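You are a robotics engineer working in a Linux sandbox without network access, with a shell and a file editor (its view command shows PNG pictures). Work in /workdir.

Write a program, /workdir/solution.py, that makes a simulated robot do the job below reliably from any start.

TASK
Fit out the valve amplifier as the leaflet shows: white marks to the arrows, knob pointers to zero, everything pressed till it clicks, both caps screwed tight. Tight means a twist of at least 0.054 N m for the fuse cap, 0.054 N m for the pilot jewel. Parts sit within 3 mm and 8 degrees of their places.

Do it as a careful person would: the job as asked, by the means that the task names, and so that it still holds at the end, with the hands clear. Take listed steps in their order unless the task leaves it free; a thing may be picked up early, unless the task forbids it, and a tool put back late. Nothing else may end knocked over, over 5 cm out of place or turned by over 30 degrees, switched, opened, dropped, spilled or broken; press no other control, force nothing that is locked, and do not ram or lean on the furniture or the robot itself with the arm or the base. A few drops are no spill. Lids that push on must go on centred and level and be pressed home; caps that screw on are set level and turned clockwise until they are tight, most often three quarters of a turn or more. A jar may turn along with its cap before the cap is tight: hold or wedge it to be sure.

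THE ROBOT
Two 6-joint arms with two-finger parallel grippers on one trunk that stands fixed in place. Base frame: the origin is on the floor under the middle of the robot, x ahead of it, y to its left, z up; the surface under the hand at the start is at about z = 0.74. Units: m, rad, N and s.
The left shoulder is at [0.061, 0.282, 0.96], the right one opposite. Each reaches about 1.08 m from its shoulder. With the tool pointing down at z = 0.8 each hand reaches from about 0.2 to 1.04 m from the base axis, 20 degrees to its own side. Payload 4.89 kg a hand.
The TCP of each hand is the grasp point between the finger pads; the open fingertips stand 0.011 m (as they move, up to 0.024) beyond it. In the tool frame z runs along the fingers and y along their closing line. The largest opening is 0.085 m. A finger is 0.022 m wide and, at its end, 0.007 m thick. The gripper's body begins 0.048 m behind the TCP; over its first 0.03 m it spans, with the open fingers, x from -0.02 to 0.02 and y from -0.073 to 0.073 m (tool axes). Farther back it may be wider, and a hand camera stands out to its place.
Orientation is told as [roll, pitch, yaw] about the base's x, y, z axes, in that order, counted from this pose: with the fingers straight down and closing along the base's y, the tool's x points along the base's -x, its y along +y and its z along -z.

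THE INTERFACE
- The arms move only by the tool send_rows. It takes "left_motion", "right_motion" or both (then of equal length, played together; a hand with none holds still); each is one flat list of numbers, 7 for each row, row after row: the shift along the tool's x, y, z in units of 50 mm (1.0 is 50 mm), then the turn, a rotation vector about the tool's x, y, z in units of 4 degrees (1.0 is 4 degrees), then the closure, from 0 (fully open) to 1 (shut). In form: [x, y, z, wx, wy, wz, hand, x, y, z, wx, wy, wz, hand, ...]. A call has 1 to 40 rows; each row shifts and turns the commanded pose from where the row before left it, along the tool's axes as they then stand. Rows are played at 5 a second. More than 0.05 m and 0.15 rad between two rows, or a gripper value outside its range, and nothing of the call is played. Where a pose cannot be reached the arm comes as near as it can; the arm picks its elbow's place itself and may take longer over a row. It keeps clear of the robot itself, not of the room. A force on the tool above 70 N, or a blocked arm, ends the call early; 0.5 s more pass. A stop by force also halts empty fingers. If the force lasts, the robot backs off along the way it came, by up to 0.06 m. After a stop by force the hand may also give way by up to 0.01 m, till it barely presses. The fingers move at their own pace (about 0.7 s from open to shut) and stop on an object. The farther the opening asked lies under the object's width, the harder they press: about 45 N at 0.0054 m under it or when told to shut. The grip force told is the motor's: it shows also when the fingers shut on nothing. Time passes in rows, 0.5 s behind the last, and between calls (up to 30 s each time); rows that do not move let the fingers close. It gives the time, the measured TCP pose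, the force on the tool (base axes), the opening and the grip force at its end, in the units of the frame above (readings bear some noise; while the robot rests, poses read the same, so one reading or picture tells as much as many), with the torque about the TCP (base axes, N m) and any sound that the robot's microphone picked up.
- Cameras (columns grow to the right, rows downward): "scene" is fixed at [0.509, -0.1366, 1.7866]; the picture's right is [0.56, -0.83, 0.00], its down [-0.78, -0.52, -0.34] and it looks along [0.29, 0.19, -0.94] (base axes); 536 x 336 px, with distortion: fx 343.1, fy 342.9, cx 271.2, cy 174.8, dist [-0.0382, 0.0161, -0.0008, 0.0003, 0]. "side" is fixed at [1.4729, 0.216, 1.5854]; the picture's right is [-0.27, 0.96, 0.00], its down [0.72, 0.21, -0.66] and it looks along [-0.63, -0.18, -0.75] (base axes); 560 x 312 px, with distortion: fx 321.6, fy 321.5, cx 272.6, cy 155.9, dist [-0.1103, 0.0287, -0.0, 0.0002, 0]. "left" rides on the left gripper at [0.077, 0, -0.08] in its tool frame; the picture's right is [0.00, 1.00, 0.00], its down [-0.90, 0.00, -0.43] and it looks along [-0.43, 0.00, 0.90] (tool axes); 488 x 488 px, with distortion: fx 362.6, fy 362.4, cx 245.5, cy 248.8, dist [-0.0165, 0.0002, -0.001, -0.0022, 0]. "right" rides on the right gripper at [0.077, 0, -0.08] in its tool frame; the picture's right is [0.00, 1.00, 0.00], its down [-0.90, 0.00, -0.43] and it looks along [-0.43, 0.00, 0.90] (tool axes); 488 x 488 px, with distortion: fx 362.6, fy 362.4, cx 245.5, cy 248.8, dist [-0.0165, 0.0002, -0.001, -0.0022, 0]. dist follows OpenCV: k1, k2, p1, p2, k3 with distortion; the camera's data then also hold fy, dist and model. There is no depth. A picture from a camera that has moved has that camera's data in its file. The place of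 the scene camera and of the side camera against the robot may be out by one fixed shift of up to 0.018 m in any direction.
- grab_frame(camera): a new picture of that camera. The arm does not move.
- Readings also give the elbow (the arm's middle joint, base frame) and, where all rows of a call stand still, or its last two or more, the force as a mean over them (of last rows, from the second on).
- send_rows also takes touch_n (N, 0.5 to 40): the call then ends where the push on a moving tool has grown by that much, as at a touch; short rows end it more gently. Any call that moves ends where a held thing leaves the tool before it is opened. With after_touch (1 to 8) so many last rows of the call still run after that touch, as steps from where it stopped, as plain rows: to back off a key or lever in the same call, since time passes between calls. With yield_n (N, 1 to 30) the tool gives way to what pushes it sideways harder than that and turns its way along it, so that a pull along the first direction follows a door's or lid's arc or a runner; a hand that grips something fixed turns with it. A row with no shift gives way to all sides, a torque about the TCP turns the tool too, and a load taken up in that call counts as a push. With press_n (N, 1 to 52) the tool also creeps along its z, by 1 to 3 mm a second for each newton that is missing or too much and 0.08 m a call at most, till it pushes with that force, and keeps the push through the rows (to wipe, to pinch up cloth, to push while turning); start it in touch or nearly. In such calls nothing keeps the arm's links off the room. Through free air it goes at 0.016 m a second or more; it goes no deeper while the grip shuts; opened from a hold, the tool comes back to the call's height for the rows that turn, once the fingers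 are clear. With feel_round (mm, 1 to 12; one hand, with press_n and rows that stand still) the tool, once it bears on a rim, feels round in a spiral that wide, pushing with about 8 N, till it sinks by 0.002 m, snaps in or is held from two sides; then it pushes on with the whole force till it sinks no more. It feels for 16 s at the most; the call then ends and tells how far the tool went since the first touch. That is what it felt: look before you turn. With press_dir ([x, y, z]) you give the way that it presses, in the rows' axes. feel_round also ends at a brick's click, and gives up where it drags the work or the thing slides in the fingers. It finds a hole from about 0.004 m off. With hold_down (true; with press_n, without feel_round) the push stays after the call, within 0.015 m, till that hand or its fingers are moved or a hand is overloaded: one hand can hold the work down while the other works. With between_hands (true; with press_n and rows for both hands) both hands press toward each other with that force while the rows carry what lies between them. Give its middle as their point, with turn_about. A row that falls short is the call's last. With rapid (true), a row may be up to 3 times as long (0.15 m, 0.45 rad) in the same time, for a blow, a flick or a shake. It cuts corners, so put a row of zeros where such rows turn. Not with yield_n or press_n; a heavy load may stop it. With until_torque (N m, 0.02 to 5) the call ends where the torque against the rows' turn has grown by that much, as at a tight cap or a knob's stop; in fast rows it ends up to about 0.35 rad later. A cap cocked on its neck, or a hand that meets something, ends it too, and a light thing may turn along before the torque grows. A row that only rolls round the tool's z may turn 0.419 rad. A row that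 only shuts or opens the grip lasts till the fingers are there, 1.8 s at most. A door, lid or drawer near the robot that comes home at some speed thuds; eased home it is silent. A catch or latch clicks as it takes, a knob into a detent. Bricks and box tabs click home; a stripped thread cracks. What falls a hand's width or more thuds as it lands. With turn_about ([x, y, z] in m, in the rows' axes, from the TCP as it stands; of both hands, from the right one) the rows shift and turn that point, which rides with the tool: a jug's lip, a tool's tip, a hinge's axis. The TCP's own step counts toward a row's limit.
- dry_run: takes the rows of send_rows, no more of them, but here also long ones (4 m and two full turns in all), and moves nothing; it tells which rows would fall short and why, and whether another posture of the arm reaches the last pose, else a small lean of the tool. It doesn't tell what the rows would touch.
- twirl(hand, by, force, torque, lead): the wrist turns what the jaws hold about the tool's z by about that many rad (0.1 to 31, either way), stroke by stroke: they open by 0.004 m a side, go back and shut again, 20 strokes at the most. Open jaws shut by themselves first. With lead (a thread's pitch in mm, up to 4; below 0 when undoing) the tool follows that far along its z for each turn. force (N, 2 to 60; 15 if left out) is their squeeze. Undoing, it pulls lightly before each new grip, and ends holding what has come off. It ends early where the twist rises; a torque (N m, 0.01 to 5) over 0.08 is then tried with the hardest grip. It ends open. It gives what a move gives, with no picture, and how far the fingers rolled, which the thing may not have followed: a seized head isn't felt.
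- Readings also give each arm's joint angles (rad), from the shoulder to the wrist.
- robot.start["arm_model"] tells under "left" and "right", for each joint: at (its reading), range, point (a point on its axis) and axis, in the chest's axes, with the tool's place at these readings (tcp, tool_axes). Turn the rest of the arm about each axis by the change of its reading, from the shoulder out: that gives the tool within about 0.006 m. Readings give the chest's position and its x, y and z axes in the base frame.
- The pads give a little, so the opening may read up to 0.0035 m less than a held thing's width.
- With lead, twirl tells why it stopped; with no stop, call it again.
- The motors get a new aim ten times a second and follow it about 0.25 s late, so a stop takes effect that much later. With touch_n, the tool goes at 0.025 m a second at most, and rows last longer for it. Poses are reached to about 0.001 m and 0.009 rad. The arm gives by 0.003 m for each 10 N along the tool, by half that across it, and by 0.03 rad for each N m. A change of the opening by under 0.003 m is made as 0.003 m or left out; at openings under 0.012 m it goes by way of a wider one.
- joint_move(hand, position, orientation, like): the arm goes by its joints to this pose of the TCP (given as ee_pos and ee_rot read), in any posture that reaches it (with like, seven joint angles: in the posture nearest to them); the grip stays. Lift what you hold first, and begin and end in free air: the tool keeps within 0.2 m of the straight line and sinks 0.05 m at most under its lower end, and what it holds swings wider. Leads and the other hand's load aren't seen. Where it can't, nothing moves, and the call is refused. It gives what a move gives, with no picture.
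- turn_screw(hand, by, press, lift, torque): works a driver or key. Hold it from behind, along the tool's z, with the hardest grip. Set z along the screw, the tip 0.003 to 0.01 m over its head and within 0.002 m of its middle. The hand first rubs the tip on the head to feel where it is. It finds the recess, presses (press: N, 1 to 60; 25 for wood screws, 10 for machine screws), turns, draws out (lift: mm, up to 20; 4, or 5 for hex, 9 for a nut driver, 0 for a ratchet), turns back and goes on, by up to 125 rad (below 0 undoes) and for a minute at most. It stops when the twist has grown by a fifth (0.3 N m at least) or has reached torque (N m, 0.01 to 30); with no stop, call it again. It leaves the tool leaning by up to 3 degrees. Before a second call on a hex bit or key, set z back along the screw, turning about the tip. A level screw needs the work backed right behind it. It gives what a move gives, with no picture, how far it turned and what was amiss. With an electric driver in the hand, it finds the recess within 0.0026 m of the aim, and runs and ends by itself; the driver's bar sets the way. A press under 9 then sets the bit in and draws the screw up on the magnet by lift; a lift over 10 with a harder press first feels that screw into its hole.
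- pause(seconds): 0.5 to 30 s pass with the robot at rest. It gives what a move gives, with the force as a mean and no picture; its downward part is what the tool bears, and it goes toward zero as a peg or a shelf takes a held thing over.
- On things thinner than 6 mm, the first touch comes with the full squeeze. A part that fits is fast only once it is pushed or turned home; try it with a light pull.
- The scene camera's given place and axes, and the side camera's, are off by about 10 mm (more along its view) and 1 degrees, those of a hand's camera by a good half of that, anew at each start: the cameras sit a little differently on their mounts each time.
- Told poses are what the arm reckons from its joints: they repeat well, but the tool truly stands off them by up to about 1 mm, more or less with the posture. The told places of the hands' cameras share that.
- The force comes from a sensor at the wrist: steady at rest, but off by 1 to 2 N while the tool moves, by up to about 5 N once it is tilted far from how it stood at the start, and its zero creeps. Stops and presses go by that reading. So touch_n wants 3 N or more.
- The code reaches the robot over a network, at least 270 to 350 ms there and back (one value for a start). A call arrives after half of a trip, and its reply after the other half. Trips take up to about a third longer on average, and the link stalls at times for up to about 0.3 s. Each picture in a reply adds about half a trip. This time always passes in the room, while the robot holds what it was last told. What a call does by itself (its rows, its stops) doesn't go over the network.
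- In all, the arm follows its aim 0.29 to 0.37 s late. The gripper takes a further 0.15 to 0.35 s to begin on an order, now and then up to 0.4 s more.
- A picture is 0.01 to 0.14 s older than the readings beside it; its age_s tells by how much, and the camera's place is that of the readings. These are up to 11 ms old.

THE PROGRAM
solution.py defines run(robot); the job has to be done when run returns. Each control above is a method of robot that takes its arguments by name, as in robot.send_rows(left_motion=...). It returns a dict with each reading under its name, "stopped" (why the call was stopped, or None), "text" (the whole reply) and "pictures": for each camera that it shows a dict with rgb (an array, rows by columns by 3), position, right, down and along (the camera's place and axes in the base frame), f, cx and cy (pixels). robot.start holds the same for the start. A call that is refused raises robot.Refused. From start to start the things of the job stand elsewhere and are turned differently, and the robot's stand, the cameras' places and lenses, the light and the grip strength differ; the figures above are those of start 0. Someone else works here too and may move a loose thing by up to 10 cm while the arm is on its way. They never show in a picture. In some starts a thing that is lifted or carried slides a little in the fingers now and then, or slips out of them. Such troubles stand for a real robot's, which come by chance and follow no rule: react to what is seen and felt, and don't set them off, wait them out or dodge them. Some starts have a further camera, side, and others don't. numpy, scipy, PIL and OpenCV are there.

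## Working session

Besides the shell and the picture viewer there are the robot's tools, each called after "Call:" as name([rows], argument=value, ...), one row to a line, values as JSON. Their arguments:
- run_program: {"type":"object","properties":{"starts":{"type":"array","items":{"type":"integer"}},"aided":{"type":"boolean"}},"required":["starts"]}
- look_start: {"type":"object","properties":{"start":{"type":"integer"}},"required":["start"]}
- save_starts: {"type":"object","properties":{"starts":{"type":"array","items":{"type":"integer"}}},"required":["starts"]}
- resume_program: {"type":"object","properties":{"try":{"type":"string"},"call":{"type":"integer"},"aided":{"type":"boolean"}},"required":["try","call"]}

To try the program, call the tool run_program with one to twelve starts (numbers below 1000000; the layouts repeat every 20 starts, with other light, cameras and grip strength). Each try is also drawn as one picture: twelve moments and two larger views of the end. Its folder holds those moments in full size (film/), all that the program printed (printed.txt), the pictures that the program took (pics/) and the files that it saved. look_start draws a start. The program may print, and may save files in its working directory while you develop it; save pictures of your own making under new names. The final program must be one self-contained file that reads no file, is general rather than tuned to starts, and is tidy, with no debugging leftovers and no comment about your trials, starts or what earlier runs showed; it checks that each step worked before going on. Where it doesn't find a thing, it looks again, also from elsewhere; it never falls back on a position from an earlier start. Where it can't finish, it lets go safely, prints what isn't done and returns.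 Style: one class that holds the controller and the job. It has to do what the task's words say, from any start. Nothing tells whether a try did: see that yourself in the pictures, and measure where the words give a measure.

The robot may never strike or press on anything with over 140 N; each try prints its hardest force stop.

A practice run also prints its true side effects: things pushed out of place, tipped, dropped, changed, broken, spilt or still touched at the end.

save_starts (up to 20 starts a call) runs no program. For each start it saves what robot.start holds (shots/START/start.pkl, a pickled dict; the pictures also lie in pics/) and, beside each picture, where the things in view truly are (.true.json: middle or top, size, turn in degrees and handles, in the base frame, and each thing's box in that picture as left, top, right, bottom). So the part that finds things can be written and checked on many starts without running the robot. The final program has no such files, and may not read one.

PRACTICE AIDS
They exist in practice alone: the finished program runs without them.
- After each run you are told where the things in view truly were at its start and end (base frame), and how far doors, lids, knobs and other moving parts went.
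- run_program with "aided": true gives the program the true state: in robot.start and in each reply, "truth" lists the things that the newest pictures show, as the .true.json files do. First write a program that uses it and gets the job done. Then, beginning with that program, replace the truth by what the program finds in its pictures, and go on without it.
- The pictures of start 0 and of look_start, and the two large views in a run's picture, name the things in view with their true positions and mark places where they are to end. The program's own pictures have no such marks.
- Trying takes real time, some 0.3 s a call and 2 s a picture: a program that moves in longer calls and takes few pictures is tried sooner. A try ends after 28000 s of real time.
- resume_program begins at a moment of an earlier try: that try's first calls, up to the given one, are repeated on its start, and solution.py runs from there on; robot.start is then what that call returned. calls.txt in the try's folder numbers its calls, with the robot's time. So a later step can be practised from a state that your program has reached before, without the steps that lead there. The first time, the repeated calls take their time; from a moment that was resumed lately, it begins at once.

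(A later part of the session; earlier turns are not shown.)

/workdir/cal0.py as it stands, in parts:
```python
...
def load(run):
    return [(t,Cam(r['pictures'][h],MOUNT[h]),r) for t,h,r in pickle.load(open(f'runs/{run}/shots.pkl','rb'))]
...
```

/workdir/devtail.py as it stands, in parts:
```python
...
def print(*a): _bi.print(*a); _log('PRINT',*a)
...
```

```bash
cd /workdir && python - <<'E'
import pickle,numpy as np,glob
for s in range(20,32):
    st,R=pickle.load(open(f'runs/013_start{s}/rec.pkl','rb'))
    print(s,st['chest position'],st['chest axes'][0],st['arm_model']['left']['point'][1],st['arm_model']['left']['point'][3],np.linalg.norm(np.subtract(st['arm_model']['left']['point'][4],st['arm_model']['left']['point'][3])).round(3),list(st['pictures']))
E
grep -A3 -E "^FIND_AMP" runs/013_start23/log.txt | head -5; grep -E "^    \[" runs/013_start*/log.txt | cut -c1-150; grep loose runs/013_start23/log.txt | tail -22
```

```text
20 [0.0001, -0.0001, 0.9598] [1.0, -0.0004, 0.0] [0.0327, 0.2847, 0.0] [0.1584, 0.393, 0.4126] 0.392 ['scene', 'right', 'left', 'side']
21 [0.0001, 0.0001, 0.9599] [1.0, -0.0004, 0.0] [0.0284, 0.2857, 0.0] [0.1647, 0.3882, 0.4107] 0.392 ['scene', 'right', 'left', 'side']
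22 [0.0001, 0.0003, 0.9599] [1.0, -0.0004, 0.0] [0.0442, 0.2829, 0.0] [0.1188, 0.4062, 0.4207] 0.392 ['scene', 'right', 'left', 'side']
23 [-0.0, 0.0001, 0.9601] [1.0, -0.0004, 0.0] [0.0346, 0.2844, 0.0] [0.1845, 0.3895, 0.4053] 0.392 ['scene', 'right', 'left', 'side']
24 [-0.0, 0.0, 0.9599] [1.0, -0.0004, 0.0] [0.0333, 0.2846, 0.0] [0.1234, 0.4004, 0.4198] 0.392 ['scene', 'right', 'left', 'side']
25 [0.0001, 0.0001, 0.9601] [1.0, -0.0004, 0.0] [0.0423, 0.2831, 0.0] [0.1269, 0.4043, 0.4195] 0.392 ['scene', 'right', 'left', 'side']
26 [0.0001, -0.0, 0.9601] [1.0, -0.0004, 0.0] [0.0338, 0.2845, 0.0] [0.1314, 0.399, 0.4185] 0.392 ['scene', 'right', 'left', 'side']
27 [-0.0, 0.0003, 0.9601] [1.0, -0.0004, 0.0] [0.0513, 0.2823, 0.0] [0.2049, 0.4038, 0.3993] 0.392 ['scene', 'right', 'left', 'side']
28 [0.0, -0.0002, 0.96] [1.0, -0.0004, 0.0] [0.0513, 0.2823, 0.0] [0.1741, 0.4058, 0.4092] 0.392 ['scene', 'right', 'left', 'side']
29 [0.0, 0.0002, 0.96] [1.0, -0.0004, 0.0] [0.0604, 0.282, 0.0] [0.1859, 0.4133, 0.4059] 0.392 ['scene', 'right', 'left', 'side']
30 [0.0, 0.0, 0.9598] [1.0, -0.0004, 0.0] [0.0425, 0.2831, 0.0] [0.1531, 0.401, 0.4143] 0.392 ['scene', 'right', 'left', 'side']
31 [0.0, 0.0001, 0.9602] [1.0, 0.0, 0.0] [0.045, 0.2828, 0.0] [0.0914, 0.4095, 0.4238] 0.392 ['scene', 'right', 'left', 'side']
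FIND_AMPLIFIER
  2 look scene
  3 t=6 r send_9  p=[ 775.5   -3.7 1027.7] r=[-0.1  0.   0. ] F=[ 0.8 -0.1 -0.1] Tz=0.0 w=85.2 
  4 t=7 r send_1  p=[ 777.2   -4.1 1028.2] r=[0. 0. 0.] F=[ 0.  -0.3  0. ] Tz=-0.01 w=85.2 
--
runs/013_start20/log.txt:    [837.2, 20.28, 797.62, -0.03] [ 1.5  2.2 -5.2  0.3 -0.5  0.2] [1. 1. 1.]
runs/013_start20/log.txt:    [836.64, 19.82, 796.59, 0.01] [ 3.4  1.4 -7.1 -0.2 -0.4 -0.6] [1.2 1.1 1.1]
runs/013_start21/log.txt:    [836.84, 19.99, 797.36, 0.04] [-1.  -4.  -7.8 -0.4  0.1  0.1] [1.  1.1 1.1]
runs/013_start21/log.txt:    [837.52, 20.02, 796.51, -0.06] [ 4.   5.5 -4.2  0.2 -0.2 -0.1] [1.  1.1 1.2]
runs/013_start22/log.txt:    [836.7, 19.18, 797.27, -0.2] [-5.2  1.8 -4.1 -0.5  0.1  0.5] [0.9 1.  1. ]
runs/013_start22/log.txt:    [837.8, 18.75, 796.54, -0.05] [-0.9  0.   5.3  0.3  0.2  0.1] [1.  1.  0.9]
runs/013_start23/log.txt:    [836.68, 19.88, 798.48, 0.08] [-0.7  0.5 -4.2  0.6  0.2 -0.4] [0.9 0.9 0.9]
runs/013_start23/log.txt:    [837.9, 19.93, 797.19, -0.03] [-5.2  0.2 -1.4  0.4  0.1 -0.2] [1. 1. 1.]
runs/013_start24/log.txt:    [836.59, 19.24, 798.46, -0.04] [-0.5  1.6  2.7 -0.1  0.5  0.8] [0.9 0.9 1. ]
runs/013_start24/log.txt:    [837.83, 19.35, 796.99, 0.01] [-1.1 -3.3 -6.6 -0.2 -0.4  0.5] [0.9 0.9 1. ]
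runs/013_start25/log.txt:    [837.14, 19.54, 798.3, -0.05] [-1.8 -4.4  3.2  0.2  0.1  0.6] [0.9 0.9 0.9]
runs/013_start25/log.txt:    [837.7, 19.06, 797.09, 0.01] [-2.4  1.8  2.5  0.2 -0.3 -0.1] [0.9 0.9 0.9]
runs/013_start26/log.txt:    [836.75, 20.15, 798.3, 0.02] [-2.1  2.9 -2.5 -0.2  0.4  1. ] [0.8 0.9 0.9]
runs/013_start26/log.txt:    [836.62, 18.21, 798.56, -0.1] [-3.   3.9 -2.1 -0.2  0.2 -0.3] [0.9 0.9 0.9]
runs/013_start27/log.txt:    [836.89, 19.12, 797.73, -0.11] [ 4.6  1.9  3.3 -0.2 -0.2 -0.5] [0.8 0.9 0.9]
runs/013_start27/log.txt:    [837.97, 19.66, 796.99, 0.04] [ 5.1  2.4  0.1 -0.3  0.2  0.1] [0.9 0.9 0.9]
runs/013_start28/log.txt:    [837.68, 19.79, 798.19, -0.04] [ 2.2 -5.5  5.3  0.4 -0.3  0.2] [0.9 0.9 0.9]
runs/013_start28/log.txt:    [836.17, 19.61, 797.62, -0.05] [-0.8  2.3  6.   0.1  0.   0.2] [1.1 1.1 1.1]
runs/013_start29/log.txt:    [836.98, 19.69, 798.12, -0.04] [-0.3  1.7  7.2  0.5 -0.4  0. ] [0.8 0.9 0.9]
runs/013_start29/log.txt:    [837.1, 18.86, 797.55, -0.06] [-2.3 -5.5 -6.6  0.1  0.   0.8] [0.8 0.8 0.8]
runs/013_start30/log.txt:    [837.59, 19.51, 798.02, -0.04] [ -1.6   3.5 -10.    0.1   0.5   0.7] [0.9 0.9 0.9]
runs/013_start30/log.txt:    [836.35, 19.96, 797.52, 0.06] [-0.1 -0.8  0.8  0.1  0.5 -0.4] [1.  1.  1.1]
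runs/013_start31/log.txt:    [838.23, 19.98, 799.41, 0.02] [-1.6  2.6 -0.7  0.2  0.7  0.2] [1. 1. 1.]
runs/013_start31/log.txt:    [836.41, 19.31, 796.83, -0.01] [-1.9  2.7  1.3  0.4  0.1 -0.1] [1. 1. 1.]
   loose <black knob [ 759.7 -295.   749.2] ax[  0.   0. 100.] m146.4 s0.54>
   loose <red knob [ 759.9 -365.   749.3] ax[  0.   0. 100.] m176.3 s0.52>
   loose <shield [ 840.  -224.8  748.9] ax[  0.   0. 100.] m- s0.51>
   loose <shield [ 839.9 -295.   749.1] ax[  0.   0. 100.] m- s0.50>
   loose <shield [ 840.  -365.   749.1] ax[  0.   0. 100.] m- s0.48>
   loose <cream knob [ 759.  -225.2  750.3] ax[  0.   0. 100.] m156.7 s0.42>
   loose <cream knob [ 689.5 -260.3  749.6] ax[  0.   0. 100.] m134.3 s0.40>
   loose <preamp valve [ 925.2 -365.   765.6] ax[  0.   0. 100.] m157.7 s0.38>
   loose <preamp valve [ 924.8 -224.9  765.6] ax[  0.   0. 100.] m174.2 s0.34>
   loose <preamp valve [ 925.  -294.9  765.2] ax[  0.   0. 100.] m156.8 s0.32>
   loose <fuse cap [691.1 370.  748.3] ax[  0.   0. 100.] m- s0.54>
   loose <can [840.8 405.1 764.7] ax[  0.   0. 100.] m157.2 s0.51>
   loose <can [840.7 264.9 764.8] ax[  0.   0. 100.] m169.6 s0.47>
   loose <bulb [758.8 265.  748.6] ax[  0.   0. 100.] m- s0.45>
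   loose <power valve [926.2 335.  764.3] ax[  0.   0. 100.] m-178.8 s0.36>
   loose <rectifier [925.8 404.9 764.5] ax[  0.   0. 100.] m-165.2 s0.34>
   loose <power valve [925.7 264.9 764.6] ax[  0.   0. 100.] m-163.4 s0.34>
   loose <input transformer [840.9 335.1 764.8] ax[  0.   0. 100.] m174.5 s0.31>
   loose <fuse [757.9 335.  749.3] ax[  0.   0. 100.] m- s0.25>
   loose <jewel [691.  300.1 748.1] ax[  0.   0. 100.] m- s0.22>
   loose <shield [965.9 221.  747.9] ax[  0.   0. 100.] m- s0.11>
   loose <shield [928.  298.2 748.8] ax[  0.   0. 100.] m- s0.11>
```

```bash
cd /workdir && wc -l src/* && cat src/a_head.py src/b_geom.py
```

```text
  100 src/a_head.py
  152 src/b_geom.py
  193 src/c_parts.py
   68 src/d_arm.py
  486 src/e_main.py
  999 total
"""Fit out the valve amplifier as its leaflet shows.

Lengths are in mm and angles in degrees; only the calls to the robot use m and rad.
"""
from types import SimpleNamespace as Record

import cv2
import numpy as np
from scipy import ndimage
from scipy.optimize import least_squares
from scipy.spatial.transform import Rotation

UP = np.array([0.0, 0.0, 1.0])
TABLE = 740.0

# The robot's hand, in its tool frame.
HANDS = {"left": 1, "right": -1}
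FINGERS_DOWN = np.diag([-1.0, 1.0, -1.0])
CAMERA_AT = np.array([77.0, 0.0, -80.0])
FULL_OPENING = 85.0
FINGERTIP = 24.0

# The amplifier, in a frame on its panel: x to the rear, y to the left, z up.
PANEL_HEIGHT = 49.0
SOCKET_TOP = 14.0
CHASSIS = (-103, 117, -185, 185)
FRONT_STRIP = (-103, -41, -185, 185)
TRANSFORMERS = [(50, 115, 105, 180), (55, 115, -180, -115)]
TRANSFORMER_TOP = 68.0
SOCKETS = [(0, y) for y in range(150, -151, -60)] + [(80, 55), (80, -8), (80, -70)]
SHAFTS = [(-68, y) for y in range(40, -141, -60)]
FUSE_HOLDER, PILOT = (-68, 150), (-68, 100)
ARROW, ZERO = 180.0, 150.0

# The leaflet's steps: the part, its place, and the height of its foot when it is home.
STEPS = [
    ("power valve", SOCKETS[8], 13.5), ("power valve", SOCKETS[7], 13.5), ("rectifier", SOCKETS[6], 13.5),
    ("input transformer", SOCKETS[5], 13.5), ("can", SOCKETS[1], 13.5), ("can", SOCKETS[0], 13.5),
    *[("preamp valve", socket, 13.5) for socket in SOCKETS[2:5]],
    *[("shield", socket, 0) for socket in SOCKETS[2:5]],
    ("bulb", PILOT, -0.5), ("fuse", FUSE_HOLDER, -0.5), ("jewel", PILOT, 4.5), ("fuse cap", FUSE_HOLDER, 10),
    *[(f"{colour} knob", shaft, 2) for colour, shaft in zip(("red", "cream", "cream", "black"), SHAFTS)],
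]

# The parts are solids of revolution. Each vertex of a profile is (height over the foot, radius,
# finish of the surface from there up to the next vertex).
SPIGOT = [(-13, 0, "black"), (-13, 3.5, "black"), (0, 3.5, "black")]
PROFILES = {
    "power valve": SPIGOT + [(0, 15, "black"), (18.5, 15, "glass"), (28, 18.4, "glass"), (74.5, 18.4, "chrome"),
                             (84.5, 15, "chrome"), (88, 7, "chrome"), (88.5, 0, None)],
    "rectifier": SPIGOT + [(0, 15.5, "red"), (18, 15.5, "glass"), (26.5, 15.8, "glass"), (48.5, 21, "glass"),
                           (61.5, 19.5, "glass"), (79.5, 15, "chrome"), (86, 11.7, "chrome"),
                           (88.5, 5, "chrome"), (88.5, 0, None)],
    "input transformer": SPIGOT + [(0, 15.3, "black"), (8, 15.3, "gold"), (8, 17, "gold"), (43.5, 17, "gold"),
                                   (45, 14, "gold"), (45, 0, None)],
    "can": SPIGOT + [(0, 15.3, "black"), (8, 15.3, "blue"), (8, 17, "blue"), (57.5, 17, "blue"),
                     (58.5, 14, "blue"), (58.5, 0, None)],
    "preamp valve": SPIGOT + [(0, 15.5, "brown"), (19, 15.5, "glass"), (19, 14.2, "glass"), (55, 14.2, "chrome"),
                              (60.5, 13, "chrome"), (64, 8, "chrome"), (65.5, 0, None)],
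    "shield": [(0, 0, "black"), (0, 17, "mirror"), (0, 18.2, "mirror"), (84, 18.2, "steel"), (86, 16.5, "steel"),
               (86.2, 9, "black"), (86.2, 0, None)],
    "bulb": [(0, 0, "gold"), (0, 4.3, "gold"), (14, 4.3, "white"), (17.5, 5.3, "white"), (25.5, 5.3, "white"),
             (30, 2.8, "white"), (30, 0, None)],
    "fuse": [(0, 0, "mirror"), (0, 3, "mirror"), (6, 3, "white"), (26.5, 3, "mirror"), (31.5, 3, "chrome"),
             (31.5, 0, None)],
    "jewel": [(0, 0, "black"), (0, 8, "mirror"), (0, 11.4, "mirror"), (12, 11.4, "orange"), (12, 10.2, "orange"),
              (23.5, 10.2, "orange"), (30, 6.1, "orange"), (30.5, 0, None)],
    "fuse cap": [(0, 0, "black"), (0, 9.3, "black"), (25, 9.3, "black"), (27, 8, "black"), (27, 0, None)],
    **{f"{colour} knob": [(0, 0, colour), (0, 13.6, colour), (3.5, 13.6, colour), (5, 11.3, colour),
                          (19, 10, colour), (21, 9, colour), (21, 0, None)]
       for colour in ("red", "cream", "black")},
}
# A finish's log brightness, red over green and green over blue; then the play in brightness and in hue.
FINISHES = {
    "black": (4.1, 0.07, 0.10, 0.45, 0.13), "blue": (4.5, -0.32, -0.43, 0.45, 0.22),
    "brown": (4.25, 0.34, 0.40, 0.45, 0.15), "chrome": (4.6, 0.05, 0.08, 0.90, 0.15),
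    "cream": (5.25, 0.05, 0.12, 0.40, 0.08), "glass": (4.6, 0.10, 0.15, 0.55, 0.18),
    "gold": (4.65, 0.23, 0.68, 0.50, 0.19), "mirror": (4.9, 0.10, 0.18, 0.80, 0.22),
    "orange": (4.75, 0.55, 0.70, 0.45, 0.22), "red": (4.35, 0.78, 0.20, 0.45, 0.24),
    "steel": (5.0, 0.03, 0.05, 0.60, 0.11), "white": (5.25, 0.03, 0.07, 0.45, 0.09),
}
# Points along a part's mark: (height, radius, half the mark's width, the surface's rise towards the top).
STRIPE = [(height, 15.3, 1.8, 0) for height in (3, 6, 9, 12, 15)]
POINTER = [(21, radius, 0.8, 90) for radius in (4, 5.5, 7)] + [(4.2, 12.4, 0.9, 15)] * 3
MARKS = {
    "power valve": STRIPE, "rectifier": STRIPE, "preamp valve": STRIPE,
    "can": [(2, 15.3, 1.8, 0), (58.7, 10.3, 3, 90)], "input transformer": [(2, 15.3, 1.8, 0), (45, 10.3, 3, 90)],
    "red knob": POINTER, "cream knob": POINTER, "black knob": POINTER,
}
# How a part is taken: the TCP's height over its foot, its width there, the hand's least lean,
# the height over the board at which it waits, how deep it stands in a rack, and the push that takes it home.
HANDLING = {kind: Record(**dict(zip(("grip", "width", "lean", "level", "sunk", "push"), row))) for kind, row in {
    "power valve": (76.5, 36.9, 28, 16, 0, 22), "rectifier": (65.5, 41.5, 28, 16, 0, 22),
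    "input transformer": (43.5, 34.3, 20, 16, 0, 22), "can": (55.5, 34.3, 15, 16, 0, 22),
    "preamp valve": (59.5, 28.3, 12, 16, 0, 22), "shield": (81.5, 36.4, 15, 0, 0, 22),
    "bulb": (41.5, 10.4, 0, 0, 11, 14), "fuse": (46.5, 6.4, 0, 0, 11, 10),
    "jewel": (28.5, 21.6, 0, 0, 0, 6), "fuse cap": (31.5, 18.5, 0, 0, 0, 6),
    **{f"{colour} knob": (30.5, 21.6, 0, 0, 0, 22) for colour in ("red", "cream", "black")},
}.items()}
CAPS = ("jewel", "fuse cap")


# ---------------------------------------------------------------- geometry

def unit(vectors):
    return vectors / np.maximum(np.linalg.norm(vectors, axis=-1, keepdims=True), 1e-9)


def turn(axis, degrees):
    return Rotation.from_rotvec(np.radians(degrees) * np.asarray(axis, float)).as_matrix()


def wrap(degrees):
    return (degrees + 180) % 360 - 180


def heading(degrees):
    angle = np.radians(degrees)
    return np.stack([np.cos(angle), np.sin(angle), 0 * angle], -1)


def tool_axes(yaw=0.0, lean=0.0):
    """Fingers pointing down, leant forward by `lean`, then turned about the vertical by `yaw`."""
    return turn(UP, yaw) @ turn([0, 1, 0], -lean) @ FINGERS_DOWN


def on_panel(chassis, points):
    """Points of the amplifier's frame in the base frame; `chassis` is (x, y, z, yaw)."""
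    return np.asarray(points, float) @ turn(UP, chassis[3]).T + chassis[:3]


# ---------------------------------------------------------------- pictures

def make_view(picture, gain=1.0):
    """A picture as a pinhole camera would show it, in log colour, with its camera."""
    lens = np.array([[picture["f"], 0, picture["cx"]],
                     [0, picture.get("fy", picture["f"]), picture["cy"]], [0, 0, 1]])
    distortion = np.asarray(picture.get("dist", np.zeros(5)), float)
    rgb = np.float32(picture["rgb"] * gain)
    maps = cv2.initUndistortRectifyMap(lens, distortion, None, lens, rgb.shape[1::-1], cv2.CV_32FC1)
    image = np.log(cv2.remap(rgb, *maps, cv2.INTER_CUBIC, borderMode=cv2.BORDER_REPLICATE).clip(0) + 20)
    free = cv2.remap(np.ones(rgb.shape[:2], np.float32), *maps, cv2.INTER_LINEAR)
    free = cv2.erode(np.floor(free + 0.01), None, iterations=2, borderValue=0)
    axes = Rotation.from_matrix(np.column_stack([picture[k] for k in ("right", "down", "along")]))
    return Record(origin=1000 * np.asarray(picture["position"], float), axes=axes.as_matrix(),
                  focal=np.diag(lens)[:2], centre=lens[:2, 2], image=image, free=free, maps={})


def remounted(view, mount):
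    """The view with its camera shifted and turned by `mount`, along its own axes."""
    return Record(**{**vars(view), "origin": view.origin + view.axes @ mount[:3],
                     "axes": view.axes @ turn(mount[3:], 1)})


def project(view, points):
    local = (points - view.origin) @ view.axes
    return local[..., :2] / np.maximum(local[..., 2:], 1.0) * view.focal + view.centre


def sample(image, pixels):
    """The image's values at any array of (column, row) places; zero outside it."""
    flat = np.float32(pixels).reshape(-1, 2)
    padded = np.resize(flat, (len(flat) // 512 + 1, 512, 2))
    values = cv2.remap(image, padded, None, cv2.INTER_LINEAR)
    return values.reshape(-1, *image.shape[2:])[:len(flat)].reshape(*pixels.shape[:-1], *image.shape[2:])


def peak(scores):
    """The index of a map's highest value, to a fraction of a step."""
    best = np.array(np.unravel_index(scores.argmax(), scores.shape))
    place = best.astype(float)
    for axis, step in enumerate(np.eye(scores.ndim, dtype=int)):
        if 0 < best[axis] < scores.shape[axis] - 1:
            before, here, after = (scores[tuple(best + k * step)] for k in (-1, 0, 1))
            place[axis] += (before - after) / (2 * (before - 2 * here + after) - 1e-9)
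    return place


# ---------------------------------------------------------------- the amplifier in pictures

def match_chassis(view, centre, reach, yaws):
    """Match a drawing of the amplifier to the view: its score and its rough (x, y, z, yaw)."""
    cell = 4.0
    x, y = np.meshgrid(np.arange(-124, 140, cell), np.arange(-204, 208, cell), indexing="ij")
    drawing = np.full((*x.shape, 3), (170, 150, 110), np.float32)
    boxes = [(CHASSIS, (45, 80, 70)), (FRONT_STRIP, (215, 205, 175))]
    for (x0, x1, y0, y1), colour in boxes + [(box, (45, 45, 45)) for box in TRANSFORMERS]:
        drawing[(x > x0) & (x < x1) & (y > y0) & (y < y1)] = colour
    for socket_x, socket_y in SOCKETS:
        drawing[np.hypot(x - socket_x, y - socket_y) < 16] = 220
    drawing = cv2.GaussianBlur(np.log(drawing + 20), None, 1)
    steps = np.arange(-reach - 208, reach + 208, cell)
    grid = np.stack(np.broadcast_arrays(steps[:, None], steps, 0.0), -1)
    matches = []
    for yaw in yaws:
        frame = np.r_[centre, yaw]
        pixels = project(view, on_panel(frame, grid))
        plan = np.where(sample(view.free, pixels)[..., None] > 0.5,
                        sample(view.image, pixels), drawing.mean((0, 1)))
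        scores = cv2.matchTemplate(plan, drawing, cv2.TM_CCOEFF_NORMED)
        offset = steps[0] + cell * peak(scores) - (x.min(), y.min())
        matches.append((scores.max(), np.r_[on_panel(frame, [*offset, 0]), yaw]))
    return max(matches, key=lambda match: match[0])


def find_dot_rings(view, chassis, reach):
    """Where the sockets' pin holes and the dials' dots show: (ring middles on the panel, pixels)."""
    grey = view.image.mean(2)
    rr, cc, rc = (ndimage.gaussian_filter(grey, 1.2, order=o) for o in ((2, 0), (0, 2), (1, 1)))
    dots = np.sqrt(((rr + cc) / 2 - np.hypot((rr - cc) / 2, rc)).clip(0)) * view.free
    holes, dial = 8.76 * heading(22.5 + 45 * np.arange(8)), 16.77 * heading(150.0 - 30 * np.arange(11))
    rings = [((*at, SOCKET_TOP), holes) for at in SOCKETS] + [((*at, 0), dial) for at in SHAFTS]
    steps = np.arange(-reach, reach + 0.1, 0.5)
    shifts = np.stack(np.meshgrid(steps, steps, indexing="ij"), -1)
    middles, found = [], []
    for middle, ring in rings:
        pixels = project(view, on_panel(chassis, middle + ring))
        scores = sample(dots, shifts[:, :, None] + pixels).mean(-1)
        shift = 0.5 * peak(scores) - reach
        if abs(shift).max() < reach and np.sort(sample(dots, pixels + shift))[1] > 0.04 \
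                and sample(view.free, pixels + shift).min() > 0.9:
            middles.append(middle)
            found.append(project(view, on_panel(chassis, middle)) + shift)
    return np.reshape(middles, (-1, 3)), np.reshape(found, (-1, 2))


def calibrate(views, chassis):
    """The amplifier's pose and the camera's true seat on the hand, and how many rings agree."""
    guess = np.r_[chassis, np.zeros(6)]
    doubt = np.array([20, 20, 10, 5, 8, 8, 8, 1, 1, 1])
    fit = guess
    for reach in (26, 10, 3):
        seen = [find_dot_rings(remounted(view, fit[4:]), fit[:4], reach) for view in views]

        def misses(values):
            errors = [project(remounted(view, values[4:]), on_panel(values[:4], middles)) - pixels
                      for view, (middles, pixels) in zip(views, seen)]
            return np.r_[np.concatenate(errors).ravel(), 0.1 * (values - guess) / doubt]

        for loss, scale in (("soft_l1", 1.0), ("cauchy", 0.6)):
            fit = least_squares(misses, fit, loss=loss, f_scale=scale, x_scale=doubt).x
    agreeing = np.linalg.norm(misses(fit)[:-len(fit)].reshape(-1, 2), axis=1) < 1.5
    return fit[:4], fit[4:], agreeing.sum()


def white_balance(views, chassis):
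    """The gains that give the amplifier's front strip its own colour."""
    x0, x1, y0, y1 = FRONT_STRIP
    strip = on_panel(chassis, [(x, y, 0) for x in range(x0 + 5, x1, 8) for y in range(y0 + 5, y1, 8)])
    colours = [sample(view.image, pixels)[sample(view.free, pixels) > 0.9]
               for view in views for pixels in [project(view, strip)]]
    return (200, 190, 165) / (np.exp(np.median(np.concatenate(colours), 0)) - 20)
```

```bash
cd /workdir && cat src/c_parts.py src/d_arm.py
```

```text
# ---------------------------------------------------------------- parts in pictures

def fingertip(width):
    """How far the fingertips stand beyond the TCP at this opening."""
    return FINGERTIP - 57 + np.sqrt(57 ** 2 - (width / 2 - 5) ** 2)


def hide_fingers(view, tcp, tool, width):
    """Strike the fingers out of a hand camera's view."""
    tip = fingertip(width)
    for side in (1, -1):
        corners = [(x, side * y, z) for x in (-11.5, 11.5) for y, z in (
            (width / 2 - 0.5, tip + 1), (width / 2 + 8.5, tip + 1), (width / 2 - 0.5, -48), (width / 2 + 45, -48))]
        hull = cv2.convexHull(np.int32(project(view, tcp + np.array(corners) @ tool.T)))
        cv2.fillConvexPoly(view.free, hull, 0)
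        cv2.polylines(view.free, [hull], True, 0, 3)


def edge_field(view, blur):
    """The direction of the edge at each pixel, as a doubled angle; its length nears 1 with the contrast."""
    if blur not in view.maps:
        smooth = cv2.GaussianBlur(view.image, None, 0.8)
        du, dv = cv2.Sobel(smooth, -1, 1, 0, scale=1 / 8), cv2.Sobel(smooth, -1, 0, 1, scale=1 / 8)
        contrast = np.sqrt((du * du + dv * dv).mean(2)) + 1e-4
        field = np.dstack([(dv * dv - du * du).mean(2), -2 * (du * dv).mean(2)])
        field *= (view.free / contrast / (contrast + 0.04))[..., None]
        view.maps[blur] = cv2.GaussianBlur(field, None, blur) if blur else field
    return view.maps[blur]


def finish_field(view, finish):
    """How much each pixel looks like this finish, from 0 to 1."""
    if finish not in view.maps:
        red, green, blue = cv2.split(cv2.GaussianBlur(view.image, None, 0.8))
        bright, warm, yellow, bright_play, hue_play = FINISHES[finish]
        misfit = (((red + green + blue) / 3 - bright) / bright_play) ** 2 \
            + ((red - green - warm) ** 2 + (green - blue - yellow) ** 2) / hue_play ** 2
        view.maps[finish] = np.exp(-misfit / 2) * view.free
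    return view.maps[finish]


def appearance(part, view, density):
    """What shows of a part from this view: points of its outline and points on its surface.

    The points are offsets from its foot; `density` of them go round it.
    """
    profile, foot, axis = PROFILES[part.kind], part.foot, part.axis
    heights, radii = np.array([vertex[:2] for vertex in profile], float).T
    finishes = [vertex[2] for vertex in profile]
    spacing = (heights.max() + 2 * radii.max()) * 2 / density
    eye = view.origin - foot
    near = unit(eye - (eye @ axis) * axis)
    frame = np.array([near, np.cross(axis, near), axis])
    eye = frame @ eye
    normals = unit(np.column_stack([np.diff(heights), -np.diff(radii)]))

    def facing(face, points):
        outward = unit(points * [1, 1, 0]) * normals[face, 0] + UP * normals[face, 1]
        return (outward * unit(eye - points)).sum(-1)

    def ring(height, radius, step):
        angles = np.linspace(-180, 180, 2 * int(np.pi * radius / step) + 4, endpoint=False)
        return radius * heading(angles) + height * UP, heading(angles + 90)

    def shows(points):
        rays = points[:, None] + unit(eye - points)[:, None] * np.geomspace(1, 90, 14)[:, None]
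        inside = np.hypot(rays[..., 0], rays[..., 1]) < np.interp(rays[..., 2], heights, radii, 0, 0) - 0.4
        return ~inside.any(1) & (points[:, 2] >= part.sunk)

    edges, tangents, skin, skin_finish = [], [], [], []
    if part.sunk > 0:
        hole, along = ring(part.sunk, np.interp(part.sunk, heights, radii) + 0.5, spacing)
        edges, tangents = [hole], [along]
    for face in range(len(normals)):
        if face:
            points, along = ring(heights[face], radii[face], spacing)
            below, above = facing(face - 1, points) > 0, facing(face, points) > 0
            seen = (below | above) if finishes[face] != finishes[face - 1] else (below != above)
            edges.append(points[seen])
            tangents.append(along[seen])
        rise, flare = heights[face + 1] - heights[face], radii[face + 1] - radii[face]
        count = int(np.hypot(rise, flare) / spacing + 0.5)
        for k, share in enumerate((np.arange(count) + 0.5) / max(count, 1)):
            height, radius = heights[face] + share * rise, radii[face] + share * flare
            limb = (radius + flare * (eye[2] - height) / rise) / eye[0] if rise > 0 else 9
            if abs(limb) < 1:
                out = heading(np.degrees(np.arccos(limb)) * np.array([1, -1]))
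                edges.append(radius * out + height * UP)
                tangents.append(flare * out + rise * UP)
            if k % 2 == count // 2 % 2:
                points = ring(height, radius, 2 * spacing)[0]
                skin.append(points[facing(face, points) > 0.35])
                skin_finish += [finishes[face]] * len(skin[-1])
    edges, tangents, skin = (np.concatenate(v) for v in (edges, tangents, skin))
    edges, tangents = edges[shows(edges)], tangents[shows(edges)]
    quarter = np.round(np.arctan2(edges[:, 1], edges[:, 0]) / (np.pi / 2)) % 4
    edges, tangents = edges @ frame, tangents @ frame
    du, dv = unit(project(view, foot + edges + 0.1 * unit(tangents)) - project(view, foot + edges)).T
    return Record(edges=edges, directions=np.column_stack([du * du - dv * dv, 2 * du * dv]),
                  quarters=np.float32(quarter[:, None] == np.arange(4)),
                  skin=skin[shows(skin)] @ frame, finishes=np.array(skin_finish)[shows(skin)])


def likeness(part, shifts, views, blur=0, density=60):
    """How well the views show this part at each of these shifts: by outline and colour, 0 to 1."""
    edge, edge_weight, colour = 0, 0.05 * density, {}
    for view in views:
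        look = appearance(part, view, density)
        feet = part.foot + shifts[:, None]
        pixels = project(view, feet + look.edges)
        edge = edge + (sample(edge_field(view, blur), pixels) * look.directions).sum(2) @ look.quarters
        edge_weight = edge_weight + sample(view.free, pixels) @ look.quarters
        for finish in set(look.finishes):
            pixels = project(view, feet + look.skin[look.finishes == finish])
            colour[finish] = colour.get(finish, 0) + np.array(
                [sample(finish_field(view, finish), pixels).sum(1), sample(view.free, pixels).sum(1)])
    alike, seen = np.array(list(colour.values())).transpose(1, 0, 2)
    agreement = (np.log((alike + 0.08 * seen + 1e-3) / (seen + 1e-3)) * seen ** 0.5).sum(0)
    return (edge / edge_weight).clip(0.01).prod(1) ** 0.25 * np.exp(agreement / ((seen ** 0.5).sum(0) + 1e-3))


def moved(part, **changes):
    return Record(**{**vars(part), **changes})


def fit_part(part, views, shifts, tilt=0.0):
    """Draw the part onto its edges in the views; `shifts` (vectors) and `tilt` tell how far it may be off."""
    across = np.linalg.svd(part.axis[None])[2][1:] * np.radians(tilt)
    freedom = np.vstack([np.pad(shifts, ((0, 0), (0, 3))), np.pad(across, ((0, 0), (3, 0)))])
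    half = PROFILES[part.kind][-1][0] / 2
    random = np.random.default_rng(0)
    best, fit = np.zeros(len(freedom)), moved(part)
    for blur, size in ((1.5, 0.8), (1.5, 0.4), (0, 0.25), (0, 0.12), (0, 0.06), (0, 0.03)):
        steps = size * random.normal(size=(250, len(freedom)))
        steps[0] = 0
        shift, spin = np.hsplit(steps @ freedom, 2)
        scores = -0.004 * ((best + steps) ** 2).sum(1)
        for view in views:
            look = appearance(fit, view, 90)
            points = fit.foot + look.edges + shift[:, None] + np.cross(spin[:, None], look.edges - half * fit.axis)
            edges = sample(edge_field(view, blur), project(view, points)) * look.directions
            scores += edges.sum((1, 2)) / max(len(look.edges), 1) / len(views)
        best = best + steps[scores.argmax()]
        shift, spin = np.split(best @ freedom, 2)
        fit.axis = unit(part.axis + np.cross(spin, part.axis))
        fit.foot = part.foot + shift + half * (part.axis - fit.axis)
    fit.score = likeness(fit, np.zeros((1, 3)), views)[0]
    return fit


def search_part(guesses, views, reach, count):
    """The `count` likeliest poses within `reach` (x, y) of any of the guesses, the best first."""
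    cell, cells = 2.5, 28
    steps = cell * (np.arange(cells) - (cells - 1) / 2)
    shifts = np.stack(np.broadcast_arrays(steps[:, None], steps, 0.0), -1).reshape(-1, 3)
    tiles = [cell * cells * (np.arange(n) - (n - 1) / 2) for n in np.ceil(2 * np.array(reach) / cell / cells)]
    hits = []
    for guess in guesses:
        for tile in (moved(guess, foot=guess.foot + (x, y, 0)) for x in tiles[0] for y in tiles[1]):
            scores = likeness(tile, shifts, views, 1.5, 30)
            for _ in range(2):
                best = scores.argmax()
                hits.append(moved(tile, foot=tile.foot + shifts[best], score=scores[best]))
                scores[np.linalg.norm(shifts - shifts[best], axis=1) < 15] = -1
    chosen = []
    for hit in sorted(hits, key=lambda hit: -hit.score):
        if len(chosen) < count and all(np.linalg.norm(hit.foot - other.foot) > 12 for other in chosen):
            chosen.append(hit)
    return sorted((fit_part(hit, views, np.diag([2.5, 2.5, 1.5])) for hit in chosen), key=lambda fit: -fit.score)


def read_mark(part, views):
    """The way that the mark of an upright part points, or None if it doesn't show."""
    height, radius, half, rise = np.array(MARKS[part.kind], float).T[..., None]
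    angles = np.arange(0.0, 360.0)
    out = unit(np.cross(np.cross(part.axis, heading(angles)), part.axis))[:, None]
    beside = np.cross(part.axis, out)
    points = part.foot + height * part.axis + radius * out
    normals = np.cos(np.radians(rise)) * out + np.sin(np.radians(rise)) * part.axis
    total, weight = 0, 0.5
    for view in views:
        light = view.image.min(2) * (-1 if part.kind == "cream knob" else 1)
        pixels = project(view, np.array([points + k * half * beside for k in (-2.2, -1.4, -0.6, 0, 0.6, 1.4, 2.2)]))
        across = sample(light, pixels)
        contrast = across[2:5].mean(0) - np.maximum(across[:2].mean(0), across[5:].mean(0))
        seen = ((normals * unit(view.origin - points)).sum(-1) > 0.2) * sample(view.free, pixels).min(0)
        total, weight = total + (contrast.clip(0) * seen).sum(1), weight + seen.sum(1)
    strength = total / weight
    near = wrap(angles - strength.argmax())
    crest = (strength - 0.5 * strength.max()).clip(0) * (abs(near) < 20)
    return wrap(strength.argmax() + crest @ near / crest.sum()) if strength.max() > 0.2 else None


# ---------------------------------------------------------------- the arm and its room

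def joint_angles(arm, position, axes):
    """The joint angles that put the tool there (in the chest's frame), or None if it is out of reach."""
    angles, limits = np.array(arm["at"]), np.array(arm["range"]).T
    for _ in range(25):
        rotation, shift, joints = np.eye(3), np.zeros(3), []
        for axis, point, change in zip(np.array(arm["axis"]), 1000 * np.array(arm["point"]), angles - arm["at"]):
            joints.append((rotation @ axis, rotation @ point + shift))
            step = cv2.Rodrigues(axis * change)[0]
            rotation, shift = rotation @ step, shift + rotation @ (point - step @ point)
        tcp = rotation @ (1000 * np.array(arm["tcp"])) + shift
        twist = Rotation.from_matrix(axes @ arm["tool_axes"] @ rotation.T).as_rotvec()
        miss = np.r_[position - tcp, 300 * twist]
        if np.linalg.norm(miss) < 1:
            return angles if angles[3] > 0.3 and np.cos(angles[5]) ** 2 < 0.95 else None
        spins, points = np.array(joints).transpose(1, 0, 2)
        step = np.linalg.lstsq(np.hstack([np.cross(spins, tcp - points), 300 * spins]).T, miss, rcond=1e-3)[0]
        angles = np.clip(angles + step / max(1, abs(step).max() / 0.5), limits[0] * 0.97, limits[1] * 0.97)
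    return None


def hand_balls(width):
    """Balls (x, y, z, radius) in the tool frame that fill the fingers, the gripper and its camera."""
    balls = [(0, 0, -70, 22), (0, 0, -115, 42), (0, 0, -165, 45), (0, 0, -215, 55), (50, 0, -100, 20),
             (*(CAMERA_AT + (4, 0, -8)), 22)]
    for back in (4, 12, 22, 36, 55, 75):
        radius = min(3.5 + back / 4, 16)
        balls += [(x, y * (width / 2 + radius), fingertip(width) - back, radius)
                  for x in {max(11 - radius, 0), min(radius - 11, 0)} for y in (1, -1)]
    return np.array(balls)


def extent(kind):
    """The lowest and highest point of a part, from its foot, and its greatest radius."""
    heights, radii, _ = zip(*PROFILES[kind])
    return heights[0], heights[-1], max(radii)


def part_balls(part):
    """Balls (x, y, z, radius) that fill a part."""
    low, high, radius = extent(part.kind)
    heights = np.linspace(radius / 2, high - radius / 2, int(high / radius) + 1)
    return np.array([(*(part.foot + height * part.axis), radius) for height in heights]
                    + [(*(part.foot + (low + 3) * part.axis), 3)])


def outside(*beyond):
    """The signed distance to a solid, from the distances beyond each pair of its faces."""
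    beyond = np.array(np.broadcast_arrays(*beyond))
    return np.linalg.norm(beyond.clip(0), axis=0) + beyond.max(0).clip(None, 0)


def carried(part, rotation, shift):
    """The part after a rigid move."""
    return moved(part, foot=rotation @ part.foot + shift, axis=rotation @ part.axis,
                 mark=None if part.mark is None else rotation @ part.mark)


def bearing(vector):
    return np.degrees(np.arctan2(vector[1], vector[0]))


def righting(axis):
    """The least rotation that makes this axis point up."""
    return Rotation.align_vectors(UP, axis)[0].as_matrix()
```

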